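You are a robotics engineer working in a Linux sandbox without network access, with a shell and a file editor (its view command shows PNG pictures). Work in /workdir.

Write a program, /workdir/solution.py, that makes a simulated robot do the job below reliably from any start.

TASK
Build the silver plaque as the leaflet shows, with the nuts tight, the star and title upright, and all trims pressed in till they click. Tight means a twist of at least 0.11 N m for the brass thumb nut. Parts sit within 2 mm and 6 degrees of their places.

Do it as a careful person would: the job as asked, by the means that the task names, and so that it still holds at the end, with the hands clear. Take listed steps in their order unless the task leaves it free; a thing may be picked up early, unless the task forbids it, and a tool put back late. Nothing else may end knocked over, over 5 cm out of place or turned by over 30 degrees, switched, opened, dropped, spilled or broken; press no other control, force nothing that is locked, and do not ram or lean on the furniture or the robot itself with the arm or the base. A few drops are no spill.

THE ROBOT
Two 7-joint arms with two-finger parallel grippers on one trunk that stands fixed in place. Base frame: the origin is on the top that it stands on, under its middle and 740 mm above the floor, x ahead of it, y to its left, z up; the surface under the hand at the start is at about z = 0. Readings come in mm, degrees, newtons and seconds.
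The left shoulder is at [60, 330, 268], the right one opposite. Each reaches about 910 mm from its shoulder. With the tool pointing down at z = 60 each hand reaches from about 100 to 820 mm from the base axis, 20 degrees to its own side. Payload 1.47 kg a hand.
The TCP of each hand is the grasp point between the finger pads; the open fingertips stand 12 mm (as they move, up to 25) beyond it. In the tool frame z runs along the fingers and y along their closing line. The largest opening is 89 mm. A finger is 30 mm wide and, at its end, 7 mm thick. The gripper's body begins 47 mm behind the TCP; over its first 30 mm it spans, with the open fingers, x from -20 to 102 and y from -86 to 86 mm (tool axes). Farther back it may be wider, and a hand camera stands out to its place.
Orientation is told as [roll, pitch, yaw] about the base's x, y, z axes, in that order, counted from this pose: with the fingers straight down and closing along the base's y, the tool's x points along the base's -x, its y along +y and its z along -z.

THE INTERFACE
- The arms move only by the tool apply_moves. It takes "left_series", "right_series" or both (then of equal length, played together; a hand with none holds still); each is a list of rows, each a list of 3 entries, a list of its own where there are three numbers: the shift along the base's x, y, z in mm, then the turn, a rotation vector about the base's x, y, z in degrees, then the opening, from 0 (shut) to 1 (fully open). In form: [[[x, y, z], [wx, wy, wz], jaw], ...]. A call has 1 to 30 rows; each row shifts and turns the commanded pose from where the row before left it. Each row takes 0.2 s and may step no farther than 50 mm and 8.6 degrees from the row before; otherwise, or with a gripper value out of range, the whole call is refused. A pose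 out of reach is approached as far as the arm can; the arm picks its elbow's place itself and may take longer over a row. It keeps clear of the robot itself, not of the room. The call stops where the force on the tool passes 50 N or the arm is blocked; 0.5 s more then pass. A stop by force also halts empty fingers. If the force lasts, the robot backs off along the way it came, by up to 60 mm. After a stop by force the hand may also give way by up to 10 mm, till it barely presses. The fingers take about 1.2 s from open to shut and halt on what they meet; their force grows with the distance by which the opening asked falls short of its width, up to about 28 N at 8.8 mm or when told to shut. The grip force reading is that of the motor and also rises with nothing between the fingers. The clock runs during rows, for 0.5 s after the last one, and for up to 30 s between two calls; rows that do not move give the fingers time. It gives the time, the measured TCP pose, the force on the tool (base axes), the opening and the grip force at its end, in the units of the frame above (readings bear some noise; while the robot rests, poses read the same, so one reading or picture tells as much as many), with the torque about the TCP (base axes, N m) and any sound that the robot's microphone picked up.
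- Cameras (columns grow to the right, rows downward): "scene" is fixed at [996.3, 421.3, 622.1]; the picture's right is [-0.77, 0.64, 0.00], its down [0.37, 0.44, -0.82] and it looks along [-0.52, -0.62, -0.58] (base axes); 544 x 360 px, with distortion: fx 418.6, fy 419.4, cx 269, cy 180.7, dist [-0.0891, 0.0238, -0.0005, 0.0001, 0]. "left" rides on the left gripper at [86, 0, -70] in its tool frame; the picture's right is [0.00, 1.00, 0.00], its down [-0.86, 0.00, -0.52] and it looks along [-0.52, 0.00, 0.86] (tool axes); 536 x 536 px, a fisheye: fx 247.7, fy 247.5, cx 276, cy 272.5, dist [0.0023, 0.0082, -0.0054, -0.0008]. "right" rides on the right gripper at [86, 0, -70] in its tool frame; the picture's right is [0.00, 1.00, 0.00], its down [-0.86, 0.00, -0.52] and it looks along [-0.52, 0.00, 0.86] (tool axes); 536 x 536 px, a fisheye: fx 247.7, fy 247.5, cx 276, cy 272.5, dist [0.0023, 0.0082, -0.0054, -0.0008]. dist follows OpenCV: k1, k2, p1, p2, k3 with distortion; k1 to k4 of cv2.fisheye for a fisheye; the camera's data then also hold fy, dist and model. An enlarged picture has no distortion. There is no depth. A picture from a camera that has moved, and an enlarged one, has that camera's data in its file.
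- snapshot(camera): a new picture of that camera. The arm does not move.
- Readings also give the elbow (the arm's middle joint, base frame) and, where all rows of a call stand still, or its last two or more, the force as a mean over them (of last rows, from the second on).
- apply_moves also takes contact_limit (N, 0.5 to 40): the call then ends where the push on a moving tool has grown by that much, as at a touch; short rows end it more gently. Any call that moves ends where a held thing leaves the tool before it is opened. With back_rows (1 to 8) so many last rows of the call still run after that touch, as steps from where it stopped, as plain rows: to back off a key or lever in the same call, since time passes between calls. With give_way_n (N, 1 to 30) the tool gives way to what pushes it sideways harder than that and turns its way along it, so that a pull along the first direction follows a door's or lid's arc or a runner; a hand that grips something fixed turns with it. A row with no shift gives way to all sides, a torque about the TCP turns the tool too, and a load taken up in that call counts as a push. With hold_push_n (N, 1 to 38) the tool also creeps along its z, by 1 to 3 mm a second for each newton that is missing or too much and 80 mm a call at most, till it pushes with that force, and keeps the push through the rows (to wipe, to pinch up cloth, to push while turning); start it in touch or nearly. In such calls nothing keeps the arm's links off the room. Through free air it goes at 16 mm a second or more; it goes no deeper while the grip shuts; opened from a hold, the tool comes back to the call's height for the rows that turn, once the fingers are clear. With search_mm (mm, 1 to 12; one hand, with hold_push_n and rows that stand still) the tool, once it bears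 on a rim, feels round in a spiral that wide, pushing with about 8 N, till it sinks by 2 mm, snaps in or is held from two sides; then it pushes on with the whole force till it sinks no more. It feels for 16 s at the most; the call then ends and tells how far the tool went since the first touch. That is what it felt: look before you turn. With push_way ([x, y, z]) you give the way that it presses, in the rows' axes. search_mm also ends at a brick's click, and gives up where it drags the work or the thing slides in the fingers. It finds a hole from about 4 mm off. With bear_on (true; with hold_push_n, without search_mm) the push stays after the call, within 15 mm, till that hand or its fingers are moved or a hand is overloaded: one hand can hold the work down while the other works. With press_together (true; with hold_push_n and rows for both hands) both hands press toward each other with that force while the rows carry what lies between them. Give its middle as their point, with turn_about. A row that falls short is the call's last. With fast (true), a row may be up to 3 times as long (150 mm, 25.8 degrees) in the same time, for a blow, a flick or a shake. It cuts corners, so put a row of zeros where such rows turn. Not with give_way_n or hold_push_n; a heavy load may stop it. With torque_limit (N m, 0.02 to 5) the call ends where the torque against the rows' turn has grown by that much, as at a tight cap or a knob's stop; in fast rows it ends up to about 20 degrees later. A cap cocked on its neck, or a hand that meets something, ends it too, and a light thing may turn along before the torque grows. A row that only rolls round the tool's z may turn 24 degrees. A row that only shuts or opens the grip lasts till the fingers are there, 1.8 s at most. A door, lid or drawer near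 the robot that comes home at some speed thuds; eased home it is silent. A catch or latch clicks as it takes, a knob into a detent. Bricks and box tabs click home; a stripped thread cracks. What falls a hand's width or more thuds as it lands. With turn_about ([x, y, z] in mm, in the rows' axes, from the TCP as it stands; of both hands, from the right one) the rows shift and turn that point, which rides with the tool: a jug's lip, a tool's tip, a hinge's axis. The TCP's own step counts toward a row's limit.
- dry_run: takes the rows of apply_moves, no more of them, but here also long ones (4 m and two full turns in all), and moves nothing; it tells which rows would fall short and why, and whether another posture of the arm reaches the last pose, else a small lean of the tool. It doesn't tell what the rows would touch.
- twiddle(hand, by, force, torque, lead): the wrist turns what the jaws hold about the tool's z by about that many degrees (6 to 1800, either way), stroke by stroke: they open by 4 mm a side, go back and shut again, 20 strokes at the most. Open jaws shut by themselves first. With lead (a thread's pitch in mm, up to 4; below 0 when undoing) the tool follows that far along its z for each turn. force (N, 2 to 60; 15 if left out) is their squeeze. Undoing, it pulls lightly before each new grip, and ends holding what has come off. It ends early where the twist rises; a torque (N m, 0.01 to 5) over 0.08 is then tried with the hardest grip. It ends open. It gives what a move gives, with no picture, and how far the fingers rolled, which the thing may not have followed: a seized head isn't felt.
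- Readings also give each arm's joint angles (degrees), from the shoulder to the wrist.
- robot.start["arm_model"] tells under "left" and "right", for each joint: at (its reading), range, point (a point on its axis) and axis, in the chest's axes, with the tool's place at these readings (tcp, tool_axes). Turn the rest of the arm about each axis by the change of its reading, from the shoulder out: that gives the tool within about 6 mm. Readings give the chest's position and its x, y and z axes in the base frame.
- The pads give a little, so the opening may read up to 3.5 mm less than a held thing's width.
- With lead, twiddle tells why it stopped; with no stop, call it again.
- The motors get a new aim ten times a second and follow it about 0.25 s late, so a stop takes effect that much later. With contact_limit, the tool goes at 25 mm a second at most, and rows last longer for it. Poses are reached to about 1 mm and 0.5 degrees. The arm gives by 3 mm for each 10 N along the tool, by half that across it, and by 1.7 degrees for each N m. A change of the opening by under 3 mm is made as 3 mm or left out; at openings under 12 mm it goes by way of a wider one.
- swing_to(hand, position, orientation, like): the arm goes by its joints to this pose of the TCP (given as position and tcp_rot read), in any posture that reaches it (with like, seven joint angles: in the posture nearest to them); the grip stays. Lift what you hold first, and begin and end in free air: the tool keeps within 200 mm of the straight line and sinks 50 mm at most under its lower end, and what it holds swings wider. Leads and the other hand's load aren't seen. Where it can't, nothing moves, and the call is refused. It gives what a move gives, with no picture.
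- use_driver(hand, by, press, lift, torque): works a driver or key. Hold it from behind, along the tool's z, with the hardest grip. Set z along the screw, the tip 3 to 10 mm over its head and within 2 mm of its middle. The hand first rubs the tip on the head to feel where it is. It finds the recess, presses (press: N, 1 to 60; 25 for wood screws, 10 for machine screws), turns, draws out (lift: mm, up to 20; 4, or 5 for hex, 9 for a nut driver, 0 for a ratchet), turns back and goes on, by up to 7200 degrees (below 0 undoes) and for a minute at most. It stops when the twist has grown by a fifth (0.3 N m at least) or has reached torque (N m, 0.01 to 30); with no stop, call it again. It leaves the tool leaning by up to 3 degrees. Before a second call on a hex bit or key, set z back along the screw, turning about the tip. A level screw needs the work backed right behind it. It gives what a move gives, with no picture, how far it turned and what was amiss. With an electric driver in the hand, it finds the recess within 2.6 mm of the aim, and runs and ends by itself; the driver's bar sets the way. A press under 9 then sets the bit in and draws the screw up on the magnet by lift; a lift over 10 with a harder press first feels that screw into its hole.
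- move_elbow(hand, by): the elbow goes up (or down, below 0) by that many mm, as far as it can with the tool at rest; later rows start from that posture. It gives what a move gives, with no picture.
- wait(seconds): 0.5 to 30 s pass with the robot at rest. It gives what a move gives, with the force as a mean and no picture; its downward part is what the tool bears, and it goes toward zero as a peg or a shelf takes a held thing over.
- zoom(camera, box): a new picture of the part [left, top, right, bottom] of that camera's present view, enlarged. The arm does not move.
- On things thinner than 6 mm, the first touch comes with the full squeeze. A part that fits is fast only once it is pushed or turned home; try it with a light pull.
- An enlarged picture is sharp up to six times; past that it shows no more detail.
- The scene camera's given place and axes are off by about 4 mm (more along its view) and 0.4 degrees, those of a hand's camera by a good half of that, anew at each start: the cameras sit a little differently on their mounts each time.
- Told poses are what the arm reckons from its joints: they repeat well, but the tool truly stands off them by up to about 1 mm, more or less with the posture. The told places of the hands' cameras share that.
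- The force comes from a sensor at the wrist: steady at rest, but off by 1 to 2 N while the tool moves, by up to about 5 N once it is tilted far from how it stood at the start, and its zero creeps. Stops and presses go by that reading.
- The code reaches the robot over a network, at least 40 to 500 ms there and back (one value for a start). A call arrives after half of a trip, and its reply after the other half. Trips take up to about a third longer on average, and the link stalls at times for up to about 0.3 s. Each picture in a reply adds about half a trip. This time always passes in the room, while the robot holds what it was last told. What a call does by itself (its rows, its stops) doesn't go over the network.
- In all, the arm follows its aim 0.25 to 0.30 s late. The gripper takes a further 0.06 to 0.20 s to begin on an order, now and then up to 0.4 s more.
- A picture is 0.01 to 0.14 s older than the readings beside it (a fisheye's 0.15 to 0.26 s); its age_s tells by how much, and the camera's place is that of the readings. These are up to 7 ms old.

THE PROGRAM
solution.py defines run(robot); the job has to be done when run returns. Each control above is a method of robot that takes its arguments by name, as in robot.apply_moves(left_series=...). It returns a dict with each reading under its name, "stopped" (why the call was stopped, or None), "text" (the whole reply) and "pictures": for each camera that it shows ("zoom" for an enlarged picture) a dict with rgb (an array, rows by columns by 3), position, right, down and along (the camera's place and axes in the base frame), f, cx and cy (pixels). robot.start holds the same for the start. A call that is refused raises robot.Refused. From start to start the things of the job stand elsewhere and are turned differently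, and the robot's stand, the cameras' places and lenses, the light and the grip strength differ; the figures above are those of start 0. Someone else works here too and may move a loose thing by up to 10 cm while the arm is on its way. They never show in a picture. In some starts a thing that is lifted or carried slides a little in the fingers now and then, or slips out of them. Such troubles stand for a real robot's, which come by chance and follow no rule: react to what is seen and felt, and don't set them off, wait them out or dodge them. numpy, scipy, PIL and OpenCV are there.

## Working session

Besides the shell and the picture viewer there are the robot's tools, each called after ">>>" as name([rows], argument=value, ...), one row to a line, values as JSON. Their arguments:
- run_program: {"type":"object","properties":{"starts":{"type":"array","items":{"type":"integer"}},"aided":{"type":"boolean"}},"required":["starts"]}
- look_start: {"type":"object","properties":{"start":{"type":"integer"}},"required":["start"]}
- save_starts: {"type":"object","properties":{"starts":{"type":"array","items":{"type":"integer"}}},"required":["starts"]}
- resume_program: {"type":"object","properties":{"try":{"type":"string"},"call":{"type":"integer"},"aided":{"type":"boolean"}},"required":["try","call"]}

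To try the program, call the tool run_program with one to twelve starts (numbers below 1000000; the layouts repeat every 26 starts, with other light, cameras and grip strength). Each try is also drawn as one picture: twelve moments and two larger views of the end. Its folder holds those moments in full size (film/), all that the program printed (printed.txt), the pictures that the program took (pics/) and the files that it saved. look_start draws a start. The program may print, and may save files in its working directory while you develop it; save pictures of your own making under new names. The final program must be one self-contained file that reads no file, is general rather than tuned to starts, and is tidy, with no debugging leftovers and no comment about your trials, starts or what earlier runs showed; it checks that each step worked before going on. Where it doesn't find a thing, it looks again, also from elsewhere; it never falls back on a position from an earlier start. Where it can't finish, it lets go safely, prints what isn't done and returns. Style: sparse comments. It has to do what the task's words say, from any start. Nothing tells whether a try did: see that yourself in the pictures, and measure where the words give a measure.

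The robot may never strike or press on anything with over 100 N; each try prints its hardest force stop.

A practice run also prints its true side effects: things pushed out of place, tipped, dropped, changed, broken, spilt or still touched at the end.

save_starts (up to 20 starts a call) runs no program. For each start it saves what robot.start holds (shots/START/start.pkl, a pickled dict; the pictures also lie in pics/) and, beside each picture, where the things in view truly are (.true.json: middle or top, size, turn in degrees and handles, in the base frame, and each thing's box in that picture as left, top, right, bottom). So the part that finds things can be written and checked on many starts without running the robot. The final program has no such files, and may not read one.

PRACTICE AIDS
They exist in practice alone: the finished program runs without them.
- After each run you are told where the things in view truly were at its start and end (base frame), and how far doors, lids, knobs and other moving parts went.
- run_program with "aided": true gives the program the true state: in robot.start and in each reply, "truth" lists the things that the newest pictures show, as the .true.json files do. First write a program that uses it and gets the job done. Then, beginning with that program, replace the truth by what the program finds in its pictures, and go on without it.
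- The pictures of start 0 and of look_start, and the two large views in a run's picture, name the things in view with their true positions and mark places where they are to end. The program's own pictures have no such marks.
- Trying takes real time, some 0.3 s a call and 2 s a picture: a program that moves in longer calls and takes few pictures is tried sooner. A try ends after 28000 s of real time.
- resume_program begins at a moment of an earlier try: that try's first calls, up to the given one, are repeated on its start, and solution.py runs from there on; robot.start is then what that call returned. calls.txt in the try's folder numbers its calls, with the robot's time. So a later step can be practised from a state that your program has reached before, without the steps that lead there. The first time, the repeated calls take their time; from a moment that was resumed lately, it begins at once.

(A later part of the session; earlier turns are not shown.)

View /workdir/v/a.png

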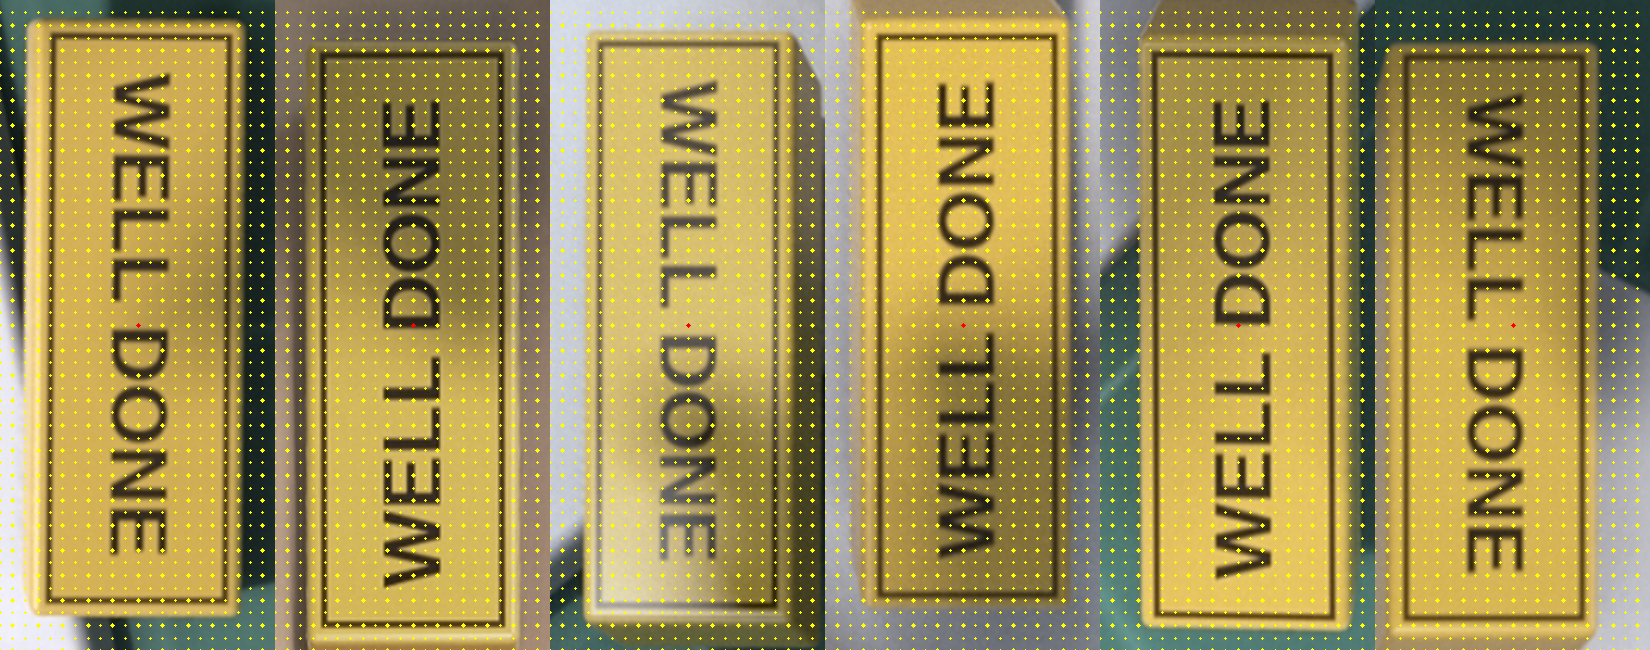

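```bash
cd /workdir; ls; wc -l src/*.py dev/*.py; cat src/a_geometry.py src/b_vision.py
```

```text
__pycache__
build.sh
dev
mont.py
pics
runs
shots
solution.py
src
start0
v
   84 src/a_geometry.py
  239 src/b_vision.py
   76 src/c_parts.py
  159 src/d_finding.py
  141 src/e_arm.py
   48 dev/base.py
   48 dev/dbg.py
   20 dev/e1.py
   22 dev/e2.py
   27 dev/e3.py
   27 dev/e4.py
   26 dev/e5.py
   39 dev/e6.py
   25 dev/e7.py
   27 dev/e8.py
   19 dev/log.py
  699 dev/sol.py
   34 dev/vis.py
 1760 total
"""Builds the silver plaque: cards, mirror, collars, nuts, title, gems and star."""
import copy

import cv2
import numpy as np
from scipy import ndimage
from scipy.spatial.transform import Rotation

# Lengths are in mm, angles in degrees, poses are 4 x 4 matrices in the base frame.
UP = np.array([0.0, 0.0, 1.0])
FINGERS_DOWN = np.diag([-1.0, 1.0, -1.0])


def turn(vector):
    return Rotation.from_rotvec(np.asarray(vector, float), degrees=True).as_matrix()


def turn_of(axes):
    return Rotation.from_matrix(axes).as_rotvec(degrees=True)


def pose(place=(0, 0, 0), axes=None):
    out = np.eye(4)
    out[:3, 3] = place
    if axes is not None:
        out[:3, :3] = axes
    return out


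def flat(x, y, z, yaw=0.0):
    return pose((x, y, z), turn(UP * yaw))


def inverse(a):
    return pose(-a[:3, :3].T @ a[:3, 3], a[:3, :3].T)


def carry(a, points):
    return np.asarray(points, float) @ a[:3, :3].T + a[:3, 3]


def shifted(a, by):
    return pose(a[:3, 3] + by, a[:3, :3])


def wrap(angle, period=360.0):
    return (angle + period / 2) % period - period / 2


def yaw_of(axes):
    q = Rotation.from_matrix(axes[:3, :3]).as_quat()
    return wrap(2 * np.degrees(np.arctan2(q[2], q[3])))


def tilt_of(a):
    return np.degrees(np.arccos(np.clip(a[2, 2], -1, 1)))


def bearing(vector):
    return np.degrees(np.arctan2(vector[1], vector[0]))


def heading(angle):
    return np.array([np.cos(np.radians(angle)), np.sin(np.radians(angle)), 0.0])


def norm(vector):
    return np.linalg.norm(vector, axis=-1)


def apart(a, b):
    return norm(a[:2, 3] - b[:2, 3])


def tool_axes(yaw, lean=0.0):
    """Fingers down; a positive lean lifts the camera's side."""
    return turn(UP * yaw) @ FINGERS_DOWN @ turn((0, lean, 0))


def tip_reach(gap):
    return np.interp(gap, (0, 12, 18, 30, 45, 65, 89), (24.3, 24.9, 25.0, 24.6, 23.3, 19.9, 12.0))


CAMERA = pose((86, 0, -70), turn((0, -31.25, 0)) @ turn((0, 0, 90)))


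class Mount:
    """How far a camera sits off its told place, in the camera's own frame."""

    def __init__(self):
        self.fix = np.eye(4)
        self.white = np.ones(3, np.float32)


class View:
    def __init__(self, picture, mount):
        self.rgb = np.asarray(picture["rgb"], np.float32)
        self.lens = {key: picture.get(key) for key in ("f", "fy", "cx", "cy", "dist", "model")}
        axes = np.column_stack([picture[key] for key in ("right", "down", "along")])
        self.told = pose(picture["position"], Rotation.from_matrix(axes).as_matrix())
        self.mount = mount
        self.hidden = self.tool = None
        self.blurs = {}

    @property
    def pose(self):
        return self.told @ self.mount.fix

    @property
    def place(self):
        return self.pose[:3, 3]

    def project(self, points, camera=None):
        return through_lens(self.lens, carry(inverse(self.pose if camera is None else camera), points))

    def scale(self, points):
        """Pixels per mm at these points."""
        seen = carry(inverse(self.pose), points)
        depth = norm(seen) if self.lens["model"] == "fisheye" else seen[..., 2]
        return self.lens["f"] / np.maximum(depth, 1.0)

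    def sample(self, pixels, image=None):
        grid = pixels.astype(np.float32).reshape(len(pixels), -1, 2)
        image = self.rgb if image is None else image
        out = cv2.remap(image, grid[..., 0], grid[..., 1], cv2.INTER_LINEAR, borderMode=cv2.BORDER_REPLICATE)
        return out.reshape(pixels.shape[:-1] + image.shape[2:])

    def blurred(self, radius):
        radius = max(0.7, round(2 * radius) / 2)
        if radius not in self.blurs:
            self.blurs[radius] = cv2.GaussianBlur(self.rgb, (0, 0), radius)
        return self.blurs[radius]

    def hide(self, boxes):
        """Marks what lies behind these convex bodies as not seen."""
        if self.hidden is None:
            self.hidden = np.zeros(self.rgb.shape[:2], np.uint8)
        for corners in boxes:
            between = np.concatenate([(corners + k * (corners[:, None] - corners)).reshape(-1, 3) for k in (0.25, 0.5)])
            ahead = carry(inverse(self.pose), between)[:, 2] > 8
            if ahead.any():
                rim = cv2.convexHull(self.project(between[ahead]).round().astype(np.int32))
                cv2.fillConvexPoly(self.hidden, rim, 255)

    def shows(self, pixels, margin=2):
        rows, columns = self.rgb.shape[:2]
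        inside = (pixels >= margin).all(-1) & (pixels <= (columns - 1 - margin, rows - 1 - margin)).all(-1)
        if self.hidden is not None:
            inside &= self.sample(pixels, self.hidden) == 0
        return inside


def through_lens(lens, seen):
    f, k = np.array([lens["f"], lens["fy"] or lens["f"]]), lens["dist"]
    centre = np.array([lens["cx"], lens["cy"]])
    if lens["model"] == "fisheye":
        radius = np.maximum(norm(seen[..., :2]), 1e-9)
        angle = np.arctan2(radius, seen[..., 2])
        bent = angle * np.polyval([k[3], k[2], k[1], k[0], 1], angle ** 2)
        return centre + f * seen[..., :2] * (bent / radius)[..., None]
    plane = seen[..., :2] / np.maximum(seen[..., 2:], 1e-3)
    if k is not None:
        plane = plane * np.polyval([k[4], k[1], k[0], 1], np.minimum((plane ** 2).sum(-1), 1.5))[..., None]
    return centre + f * plane


def along_loop(corners, spacing, margin=0.0):
    """Points and unit tangents spread evenly round a closed polygon."""
    sides = np.roll(corners, -1, 0) - corners
    lengths = norm(sides)
    ends = np.cumsum(lengths)
    count = max(8, int(ends[-1] / spacing))
    run = (np.arange(count) + 0.5) * ends[-1] / count
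    side = np.searchsorted(ends, run)
    left = ends[side] - run
    tangents = sides[side] / lengths[side, None]
    points = corners[side] + tangents * (lengths[side] - left)[:, None]
    keep = np.minimum(left, lengths[side] - left) >= np.minimum(margin, 0.3 * lengths[side])
    return points[keep], tangents[keep]


class Face:
    """A flat top face, given by loops that have the face on their left."""

    def __init__(self, loops, spacing=2.0):
        found = [along_loop(np.asarray(loop, float), spacing, 1.0) for loop in loops]
        self.points, self.tangents = (np.concatenate(part) for part in zip(*found))

    def contour(self, eye):
        return self.points, self.tangents


class Solid:
    """A union of convex pieces, each given by points, with level loops that show from above or from below."""

    def __init__(self, pieces, above=(), below=(), spacing=0.8):
        self.pieces, self.spacing = [np.asarray(piece, float) for piece in pieces], spacing
        self.points = np.concatenate(self.pieces)
        self.rims = [(side, along_loop(loop[::side], spacing)) for side, loops in ((1, above), (-1, below))
                     for loop in loops]

    def contour(self, eye):
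        sight = self.points.mean(0) - eye
        sight /= norm(sight)
        right = np.cross(sight, np.eye(3)[np.argmin(abs(sight))])
        right /= norm(right)
        axes = np.column_stack([right, np.cross(right, sight), sight])

        def plane(points):
            seen = (points - eye) @ axes
            return (100 * seen[:, :2] / seen[:, 2:]).astype(np.float32)

        loops = [piece[cv2.convexHull(plane(piece), returnPoints=False)[:, 0]] for piece in self.pieces]
        hulls = [plane(loop) for loop in loops]
        found = [rim for side, rim in self.rims if side * (eye[2] - rim[0][0, 2]) > 0.25 * norm(eye)]
        for loop in loops:
            points, tangents = along_loop(loop, self.spacing)
            keep, seen = np.ones(len(points), bool), plane(points)
            for other, hull in zip(loops, hulls):
                if other is not loop:
                    side, to = np.roll(hull, -1, 0) - hull, seen[:, None] - hull
                    keep &= (side[:, 0] * to[..., 1] - side[:, 1] * to[..., 0] < -0.05 * norm(side)).any(1)
            found.append((points[keep], tangents[keep]))
        return tuple(np.concatenate(part) for part in zip(*found))


def first_edge(profile, steps):
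    """Favours the first change of colour on the way out of a matt face."""
    change = norm(np.gradient(profile, axis=1))
    strayed = np.maximum.accumulate(norm(profile - profile[:, :2].mean(1, keepdims=True)), 1)
    before = np.pad(strayed, ((0, 0), (5, 0)))[:, :-5]
    return change, change * np.exp(-(before / 45) ** 2)


class Edges:
    """The edges that one view shows near a shape's contour."""

    def __init__(self, view, shape, at, reach, judge):
        self.view = view
        points, tangents = shape.contour(carry(inverse(at), view.place))
        pixels = view.project(carry(at, points))
        along = view.project(carry(at, points + 0.1 * tangents)) - pixels
        along /= np.maximum(norm(along), 1e-9)[:, None]
        outward = along[:, ::-1] * (-1, 1)
        scale = view.scale(carry(at, points))
        span = max(reach * np.median(scale), 4.0)
        steps = np.linspace(-span, span, 2 * min(int(span / 0.7), 20) + 1)
        lines = pixels[:, None] + steps[:, None] * outward[:, None]
        width = min(0.25 * shape_spacing(points) * np.median(scale), 3.0)
        blurred = view.blurred(0.6 * (steps[1] - steps[0]))
        profile = sum(view.sample(lines + k * width * along[:, None], blurred) for k in (-1, 0, 1)) / 3
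        change, liking = judge(profile, steps)
        peak = (change[:, 1:-1] >= change[:, :-2]) & (change[:, 1:-1] >= change[:, 2:])
        liking = liking[:, 1:-1] * peak * np.exp(-0.7 * (steps[1:-1] / span) ** 2)
        best, rows = liking.argmax(1) + 1, np.arange(len(points))
        low, top, high = (change[rows, best + k] for k in (-1, 0, 1))
        offset = steps[best] + (steps[1] - steps[0]) * 0.5 * (high - low) / np.maximum(2 * top - low - high, 1e-6)
        offset = np.clip(offset, -span, span)
        keep = view.shows(lines[:, [0, -1]]).all(1)
        self.share_shown = keep.mean()
        self.points, self.outward, self.scale = points[keep], outward[keep], scale[keep]
        self.found = (pixels + offset[:, None] * outward)[keep]
        self.weight = np.clip(liking.max(1) / 6, 0, 1)[keep]

    def miss(self, at, fix=None):
        camera = None if fix is None else self.view.told @ fix
        return ((self.view.project(carry(at, self.points), camera) - self.found) * self.outward).sum(1) / self.scale


def shape_spacing(points):
    return np.median(norm(np.diff(points, axis=0)))


def nudged(a, step, middle=np.zeros(3)):
    axes = turn(step[3:]) @ a[:3, :3]
    return pose(carry(a, middle) + step[:3] - axes @ middle, axes)


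def descend(misses, weight, step, loose, width):
    """Robust least squares on a step that is held near zero by the spreads in loose."""
    loose, step = np.asarray(loose, float), step.copy()
    free = np.flatnonzero(loose)
    for _ in range(4):
        miss = misses(step)
        slope = np.column_stack([(misses(step + 0.01 * np.eye(len(step))[k]) - miss) / 0.01 for k in free])
        trust = weight / (1 + (miss / width) ** 2) ** 2 / 0.5 ** 2
        system = slope.T @ (slope * trust[:, None]) + np.diag(loose[free] ** -2)
        step[free] -= np.linalg.solve(system, slope.T @ (trust * miss) + step[free] / loose[free] ** 2)
    return step


def fit(views, shape, guess, loose, reaches, judge=first_edge):
    """The pose near guess that lays the shape on the views' edges, and the share of it that agrees."""
    step, middle = np.zeros(6), UP * shape.points[:, 2].mean()
    for reach in reaches:
        edges = [Edges(view, shape, nudged(guess, step, middle), reach, judge) for view in views]
        weight = np.concatenate([e.weight for e in edges])

        def misses(trial):
            at = nudged(guess, trial, middle)
            return np.concatenate([e.miss(at) for e in edges])

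        if len(weight) < 12:
            return guess, 0.0
        step = descend(misses, weight, step, loose, 0.5 * reach)
    return nudged(guess, step, middle), float(np.mean(weight * np.exp(-(misses(step) / 0.5) ** 2)))


def calibrate(views, shape, guess, loose, reaches, judge=first_edge):
    """Fits the shape and the camera's mount together; the views must differ by rolls of the wrist."""
    mount = views[0].mount
    step, first = np.zeros(12), mount.fix
    for reach in reaches:
        edges = [Edges(view, shape, nudged(guess, step[:6]), reach, judge) for view in views]
        weight = np.concatenate([e.weight for e in edges])

        def misses(trial):
            at, fix = nudged(guess, trial[:6]), nudged(first, trial[6:])
            return np.concatenate([e.miss(at, fix) for e in edges])

        step = descend(misses, weight, step, (*loose, 2, 2, 2, 0.3, 0.3, 0.3), 0.5 * reach)
        mount.fix = nudged(first, step[6:])
    return nudged(guess, step[:6]), float(np.mean(weight * np.exp(-(misses(step) / 0.5) ** 2)))
```

```bash
cd /workdir; cat src/c_parts.py src/d_finding.py src/e_arm.py
```

```text
# Each part has its origin in the middle of the face that it sits on, and x toward the plaque's top end.
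BOARD, SHEET, POST_TOP, PIN_TOP, SHOULDER = 20.0, 5.0, 62.5, 51.0, 45.0
CORNERS = [(57, 35), (57, -35), (-57, -35), (-57, 35)]
WINDOW_X = 19.0
WINDOWS = {"brown": 54.5, "black": 44.0, "blue": 50.0, "red": 56.0, "silver": 63.0}


def oblong(length, width, z, bevel=0.0, x=0.0):
    a, b = length / 2, width / 2
    corners = [(a, b - bevel), (a - bevel, b), (bevel - a, b), (-a, b - bevel)] if bevel else [(a, b), (-a, b)]
    corners += [(-p, -q) for p, q in corners]
    return np.array([(x + p, q, z) for p, q in corners], float)


def ring(radius, z, sides=24, x=0.0, y=0.0):
    return np.array([radius * heading((k + 0.5) * 360 / sides) + (x, y, z) for k in range(sides)])


def card_face(colour):
    width = WINDOWS[colour]
    window = oblong(width, width, SHEET, 0.0 if colour == "brown" else width / 10, WINDOW_X)
    return Face([oblong(134, 90, SHEET, 2.0), window[::-1]])


CARD_FACES = {colour: card_face(colour) for colour in WINDOWS}
MIRROR_FACE = Face([oblong(51.7, 51.7, 4.0, 1.5)], 1.0)
BOARD_SOLID = Solid([np.concatenate([oblong(170 - inset, 126 - inset, z, 1.0) for inset, z in
                                     ((4, 0), (0, 2), (0, 17), (1.6, 19), (6, 20))])], spacing=2.5)


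def board_edge(profile, steps):
    """Favours the change from brown to green on the way out."""
    greenness = 200 * (profile[..., 1] - profile[..., 0]) / (profile.mean(-1) + 20)
    change = np.maximum(np.gradient(greenness, axis=1), 0)
    return change, change


def star_outline(z):
    return np.array([(21.8, 10.6)[k % 2] * heading(36 * k) + UP * z for k in range(10)])


def rings(*sizes):
    return [ring(radius, z) for radius, z in sizes]


def star_solid(thickness):
    corners = star_outline(0)
    points = [np.vstack([corners[[k - 1, k, k + 1]], -0.3 * corners[k]]) for k in range(0, 10, 2)]
    return Solid([np.vstack([point, point + UP * thickness]) for point in points],
                 [corners + UP * thickness], [corners, ring(2.7, 0)[::-1]])


class Kind:
    """A kind of small part; period is the turn after which it looks the same, 0 if it is round."""

    def __init__(self, name, colour, solid, outline, period):
        self.name, self.colour, self.solid, self.outline, self.period = name, colour, solid, outline, period
        self.height = solid.points[:, 2].max()
        self.middle = UP * self.height / 2


COLLAR_SOLID = Solid([np.vstack(rings((7.9, 0), (7.9, 8)))], [ring(7.9, 8), ring(3.4, 8)[::-1]],
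                     [ring(7.9, 0), ring(3.4, 0)[::-1]])
NUT_SOLID = Solid([np.vstack(rings((8.9, 0), (8.9, 11.8), (7, 14.1), (3.5, 15.6), (0.5, 16)))], [ring(8.8, 11.9)],
                  [ring(8.9, 0), ring(3.1, 0)[::-1]])
GEM_SOLID = Solid([np.vstack(rings((6.9, 0), (6.9, 8.2), (4.1, 11)))], rings((6.9, 8.2), (4.1, 11)), [ring(6.9, 0)])
TITLE_SOLID = Solid([np.vstack([oblong(17 - inset, 46 - inset, z, 0.5) for inset, z in
                                ((1, 0), (0, 0.5), (0, 7.5), (1, 8))])], [oblong(14.0, 43.0, 8)])
COLLAR = Kind("collar", "black", COLLAR_SOLID, ring(7.5, 0), 0)
NUT = Kind("nut", "gold", NUT_SOLID, ring(9, 0), 0)
RED_GEM = Kind("red gem", "red", GEM_SOLID, ring(7, 0), 0)
BLUE_GEM = Kind("blue gem", "blue", GEM_SOLID, ring(7, 0), 0)
TITLE = Kind("title", "gold", TITLE_SOLID, oblong(18, 46, 0), 180)
STAR = Kind("star", "gold", star_solid(10.7), star_outline(0), 72)


def ramp(value, low, high):
    return np.clip((value - low) / (high - low), 0, 1)


def disc(radius):
    return cv2.getStructuringElement(cv2.MORPH_ELLIPSE, (2 * int(radius) + 1,) * 2)


def white_of(rgb):
    """The camera's colour cast, from the brightest of the nearly grey pixels."""
    pixels = cv2.blur(rgb, (5, 5)).reshape(-1, 3)
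    top = pixels.max(1)
    pixels = pixels[(top - pixels.min(1) < 0.22 * top) & (top < 245) & (top > 90)]
    if len(pixels) < 500:
        return np.ones(3, np.float32)
    white = np.median(pixels[pixels[:, 1] >= np.median(pixels[:, 1])], 0)
    return white / white.mean()


def evidence(rgb, colour, scale):
    """How much each pixel, at scale pixels per mm, looks like a part of that colour."""
    r, g, b = cv2.split(cv2.GaussianBlur(rgb, (0, 0), 0.8))
    top = np.maximum(np.maximum(r, g), b) + 15
    if colour == "gold":
        return ramp((np.minimum(1.15 * r, g) - b) / top, 0.17, 0.29)
    if colour == "red":
        return ramp((r - 1.3 * g + 0.3 * np.minimum(b, g + 20)) / top, 0.18, 0.32)
    if colour == "blue":
        return ramp((b - np.maximum(r, g)) / top, 0.10, 0.22)
    if colour == "wood":
        return ramp((r - b) / top, 0.08, 0.16) * ramp((r - g) / top, 0.02, 0.07) * ramp((g - b) / top, 0.30, 0.22)
    not_mat = ramp((g - r) / top, 0.17, 0.09)
    grey = not_mat * ramp((r - b) / top, 0.14, 0.07) * ramp((b - g) / top, 0.22, 0.14)
    around = spread(g, cv2.MORPH_CLOSE, 13 * scale)
    darker = ramp(1 - g / (around + 1), 0.12, 0.28)
    alone = 1 - spread(not_mat * ramp(g / (around + 1), 0.7, 0.85), cv2.MORPH_OPEN, 11 * scale)
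    return grey * np.maximum(darker, alone * ramp(g / np.percentile(g, 98), 0.95, 0.75))


def spread(image, operation, radius):
    """A morphological operation with a wide disc, worked out on a smaller picture."""
    shrink = max(1.0, radius / 16)
    small = cv2.resize(image, None, fx=1 / shrink, fy=1 / shrink, interpolation=cv2.INTER_AREA)
    return cv2.resize(cv2.morphologyEx(small, operation, disc(radius / shrink)), image.shape[::-1])


class TopView:
    """A view laid out on the level z, with rows along x and columns along y."""

    def __init__(self, view, low, high, z, cell=0.6):
        self.low, self.z, self.cell = np.array(low[:2], float), z, cell
        x, y = np.meshgrid(*(np.arange(a, b, cell) for a, b in zip(low[:2], high[:2])), indexing="ij")
        self.points = np.dstack([x, y, np.full_like(x, z)])
        pixels = view.project(self.points)
        self.rgb = view.sample(pixels)
        self.rgb[..., :3] /= view.mount.white
        self.shown = view.shows(pixels, 0)

    def stamp(self, outline, size):
        mask = np.zeros((2 * size + 1,) * 2, np.uint8)
        corners = ((outline[:, 1::-1] / self.cell + size) * 16).round().astype(np.int32)
        return cv2.fillPoly(mask, [corners], 1, shift=4).astype(np.float32)

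    def matches(self, seen, outline, yaws, least):
        """Poses at which the outline is filled, and its surroundings are not, best first."""
        size, scores = int((norm(outline[:, :2]).max() + 7) / self.cell), []
        for yaw in yaws:
            inside = self.stamp(carry(flat(0, 0, 0, yaw), outline), size)
            around = cv2.dilate(inside, disc(6 / self.cell)) - cv2.dilate(inside, disc(2.5 / self.cell))
            scores.append(cv2.filter2D(seen * self.shown, -1, inside / inside.sum() - 1.2 * around / around.sum()))
        return self.peaks(np.array(scores), yaws, least, 10)

    def peaks(self, scores, yaws, least, spacing):
        best, found = scores.max(0) * self.shown, []
        while len(found) < 12:
            at = np.unravel_index(best.argmax(), best.shape)
            if best[at] < least:
                break
            found.append((float(best[at]), flat(*self.points[at], yaws[scores[:, at[0], at[1]].argmax()])))
            best[norm(self.points - self.points[at]) < spacing] = 0
        return found

    def rim(self, at):
        """The share of the way round a small thing on which it has a sharp edge."""
        rays = np.array([heading(angle) for angle in range(0, 360, 15)])
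        cells = ((at[:2, 3] + rays[:, None, :2] * np.arange(3.5, 12, self.cell)[:, None] - self.low) / self.cell)
        cells = cells.astype(np.float32)
        profile = cv2.remap(cv2.GaussianBlur(self.rgb, (0, 0), 0.8), cells[..., 1], cells[..., 0], cv2.INTER_LINEAR)
        change = norm(profile[:, 3:] - profile[:, :-3]) / ((profile[:, 3:] + profile[:, :-3]).mean(-1) + 40)
        return float(np.mean(ramp(change.max(1), 0.08, 0.2)))

    def small_parts(self):
        """(kind, score, pose) of all that looks like a small part."""
        seen = {colour: evidence(self.rgb, colour, 1 / self.cell) for colour in ("gold", "red", "blue", "black")}
        found = []
        for kind in (TITLE, STAR, NUT, RED_GEM, BLUE_GEM, COLLAR):
            yaws = np.arange(0, kind.period or 1, 9)
            for score, at in self.matches(seen[kind.colour], kind.outline, yaws, 0.66 if kind.period else 0.45):
                score *= self.rim(at) if kind is COLLAR else 1
                if score > 0.42:
                    found.append((kind, score, at))
                    corners = (carry(at, kind.outline)[:, 1::-1] - self.low[::-1]) / self.cell
                    for image in seen.values():
                        cv2.fillPoly(image, [corners.round().astype(np.int32)], 0)
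        return found


def tinted(view, colour, place):
    """The view with a fourth layer that tells where the colour is."""
    out = copy.copy(view)
    out.rgb = np.dstack([view.rgb, evidence(view.rgb / view.mount.white, colour, float(view.scale(place)))])
    out.blurs = {}
    return out


def tinted_edge(profile, steps):
    """Favours edges with the part's colour inside and without it outside."""
    change = norm(np.gradient(profile[..., :3], axis=1)) * 150 / (profile[..., :3].mean(-1) + 40)
    stride = max(1, int(round(3 / (steps[1] - steps[0]))))
    tint = np.pad(profile[..., 3], ((0, 0), (stride, stride)), "edge")
    inside, outside = tint[:, :-2 * stride], tint[:, 2 * stride:]
    return change, np.minimum(change, 8 + change / 4) * (0.1 + inside * (1.25 - outside))


def crossing(eyes, points):
    """The point nearest to the lines of sight."""
    rays = (points - eyes) / norm(points - eyes)[:, None]
    across = np.eye(3) - rays[:, :, None] * rays[:, None]
    return np.linalg.solve(across.sum(0) + 1e-4 * np.eye(3), np.einsum("nij,nj->i", across, eyes) + 1e-4 * points[0])


def locate(views, kind, rough):
    """The pose of the small part near rough, however it lies, and how well it fits."""
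    views = [tinted(view, kind.colour, rough) for view in views]
    sights = []
    for view in views:
        top = TopView(view, rough - 45, rough + 45, rough[2])
        found = top.matches(top.rgb[..., 3], kind.outline, np.arange(0, kind.period or 1, 6), 0.25)
        if found:
            sights.append((view.place, max(found, key=lambda f: f[0] - norm(f[1][:3, 3] - rough) / 50)[1]))
    if len(sights) < 2:
        return None, 0.0
    middle = crossing(np.array([eye for eye, _ in sights]), np.array([at[:3, 3] for _, at in sights]))
    level, loose = sights[1][1][:3, :3], (4, 4, 4, 15, 15, 8)

    def tried(axes, spreads, reaches):
        return fit(views, kind.solid, pose(middle - axes @ kind.middle, axes), spreads, reaches, tinted_edge)

    best = tried(level, (4, 4, 4, 0, 0, 8 * bool(kind.period)), (4, 2, 1, 1))
    tilts = (25,) if kind.period else (30, 65) if kind is COLLAR else (30, 90, 135)
    tries = [tried(turn(tilt * heading(way)) @ level, loose, (3, 2)) for tilt in tilts for way in range(0, 360, 45)]
    tries = [fit(views, kind.solid, at, loose, (2, 1, 1), tinted_edge)
             for at, _ in sorted(tries, key=lambda t: -t[1])[:4] + [best]]
    free = max(tries, key=lambda t: t[1])
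    if free[1] > best[1] + 0.04 and tilt_of(free[0]) > 5:
        best = free
    return best


class Trouble(Exception):
    """A step did not work."""


def box(x, y, z):
    return np.array([(a, b, c) for a in x for b in y for c in z], float)


def hand_boxes(gap):
    """The pads, their backing, the knuckles and the body, in the tool's frame."""
    tip, half = tip_reach(gap), gap / 2
    boxes = [box((-25, 28), (-62, 62), (-130, -45))]
    for side in (-1, 1):
        boxes += [box((-15, 15), (side * half, side * (half + 6.5)), (tip - 40, tip)),
                  box((-9, 9), (side * half, side * (half + 12.5)), (tip - 45, tip - 8)),
                  box((-15, 15), (side * min(half, 12), side * (0.45 * half + 30 + half)), (-60, tip - 42))]
    return boxes


class Arm:
    def __init__(self, rig, side):
        self.rig, self.side = rig, side
        self.mount = Mount()
        self.lens = View(rig.reading["pictures"][side], self.mount).lens
        self.sign = 1 if side == "left" else -1
        self.shoulder = np.array([60.0, 330.0 * self.sign, 268.0])
        self.opening, self.aim = self.gap, self.at

    def read(self, name):
        return self.rig.reading[f"{self.side}_{name}"]

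    @property
    def at(self):
        axes = Rotation.from_euler("xyz", self.read("tcp_rot"), degrees=True).as_matrix()
        return pose(self.read("position"), axes @ FINGERS_DOWN)

    @property
    def gap(self):
        return self.read("finger_gap")

    @property
    def force(self):
        return np.array(self.read("ft_force"), float)

    def middle(self, place):
        """The yaw at which the wrist is near the middle of its range, over that place."""
        return 180 * self.sign + bearing(place[:2] - self.shoulder[:2])

    def rows(self, goals, step=48.0):
        """Rows from the commanded pose through the goals, which keep the wrist in its range."""
        rows, last = [], self.aim
        near = self.middle(last[:3, 3]) + self.sign * self.read("joint angles")[6]
        for goal in goals:
            yaws = [around + wrap(yaw_of(a[:3, :3] @ FINGERS_DOWN) - around)
                    for a, around in ((last, near), (goal, self.middle(goal[:3, 3])))]
            leans = [turn(-UP * yaw) @ a[:3, :3] for yaw, a in zip(yaws, (last, goal))]
            lean, shift = turn_of(leans[1] @ leans[0].T), goal[:3, 3] - last[:3, 3]
            rolls = norm(shift) + norm(lean) + abs(last[2, 2] + 1) < 1e-6
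            swing = np.hypot(yaws[1] - yaws[0], norm(lean)) / (23.0 if rolls else 8.2)
            count = int(np.ceil(max(norm(shift) / step, swing, 1e-6)))
            axes = [turn(UP * np.interp(k, (0, 1), yaws)) @ turn(lean * k) @ leans[0]
                    for k in np.linspace(0, 1, count + 1)]
            rows += [self.row(shift / count, turn_of(b @ a.T)) for a, b in zip(axes, axes[1:])]
            last, near = goal, yaws[1]
        return rows

    def row(self, shift=(0, 0, 0), by=(0, 0, 0)):
        return [[round(float(v), 4) for v in shift], [round(float(v), 4) for v in by],
                float(np.clip(self.opening / 89, 0, 1))]

    def play(self, rows, aim=None, **options):
        """Runs the rows, which end at aim if that is known, and tells why they stopped, if they did."""
        for first in range(0, len(rows), 30):
            stopped = self.rig.call("apply_moves", **{f"{self.side}_series": rows[first:first + 30]},
                                    **options)["stopped"]
            if stopped:
                break
        self.aim = self.at if stopped or aim is None else aim
        return stopped

    def off(self, goal, point=(0, 0, 0)):
        """The shift of a point of the tool, and the turn, that are still missing to goal."""
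        at = self.at
        return carry(goal, point) - carry(at, point), turn_of(goal[:3, :3] @ at[:3, :3].T)

    def go(self, *goals, step=48.0, opening=None):
        if opening is not None:
            self.opening = opening
        for _ in range(3):
            stopped = self.play(self.rows(goals, step) + [self.row()], goals[-1])
            shift, angle = map(norm, self.off(goals[-1]))
            if stopped or (shift < 2.5 and angle < 1.5):
                break
            self.aim, goals = self.at, goals[-1:]
        if stopped or shift > 4 or angle > 3:
            raise Trouble(f"the {self.side} hand did not get to {goals[-1][:3, 3].round()}")

    def settle(self, point=(0, 0, 25)):
        """Takes out what the arm is still off its aim; it ignores steps of a millimetre, so it comes anew."""
        for _ in range(3):
            shift, angle = self.off(self.aim, point)
            if norm(shift[:2]) < 0.3 and abs(shift[2]) < 0.6 and norm(angle) < 0.35:
                return
            shift -= np.cross(np.radians(angle), self.aim[:3, :3] @ point)
            away = np.cross(UP, heading(bearing(self.aim[:3, 3] - self.shoulder))) + 3 * UP
            self.play([self.row(shift + away, angle + UP), self.row(-away, -UP), self.row()], self.aim)

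    def feel(self, goal, limit=2.0, step=1.2):
        """Moves slowly toward goal and tells whether something was met on the way."""
        return bool(self.play(self.rows([goal], step), goal, contact_limit=limit))

    def grip(self, opening):
        self.opening = opening
        self.play([self.row()], self.aim)

    def look(self, points=None):
        """A picture of the hand's camera, enlarged round the points if any are given."""
        if points is None:
            view = View(self.rig.robot.snapshot(camera=self.side)["pictures"][self.side], self.mount)
        else:
            pixels = through_lens(self.lens, carry(inverse(self.at @ CAMERA @ self.mount.fix), points))
            low, high = pixels.min(0), pixels.max(0)
            half = np.clip((high - low).max() / 2, 45, 170)
            centre = np.clip((low + high) / 2, half, 535 - half)
            frame = [int(round(v)) for v in (*(centre - half), *(centre + half))]
            view = View(self.rig.robot.zoom(camera=self.side, box=frame)["pictures"]["zoom"], self.mount)
        view.tool = view.told @ inverse(CAMERA)
        view.hide([carry(view.tool, corners) for corners in hand_boxes(self.gap)])
        return view


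class Rig:
    def __init__(self, robot):
        self.robot, self.reading = robot, dict(robot.start)
        self.left, self.right = Arm(self, "left"), Arm(self, "right")

    def call(self, name, **arguments):
        self.reading = getattr(self.robot, name)(**arguments)
        return self.reading
```

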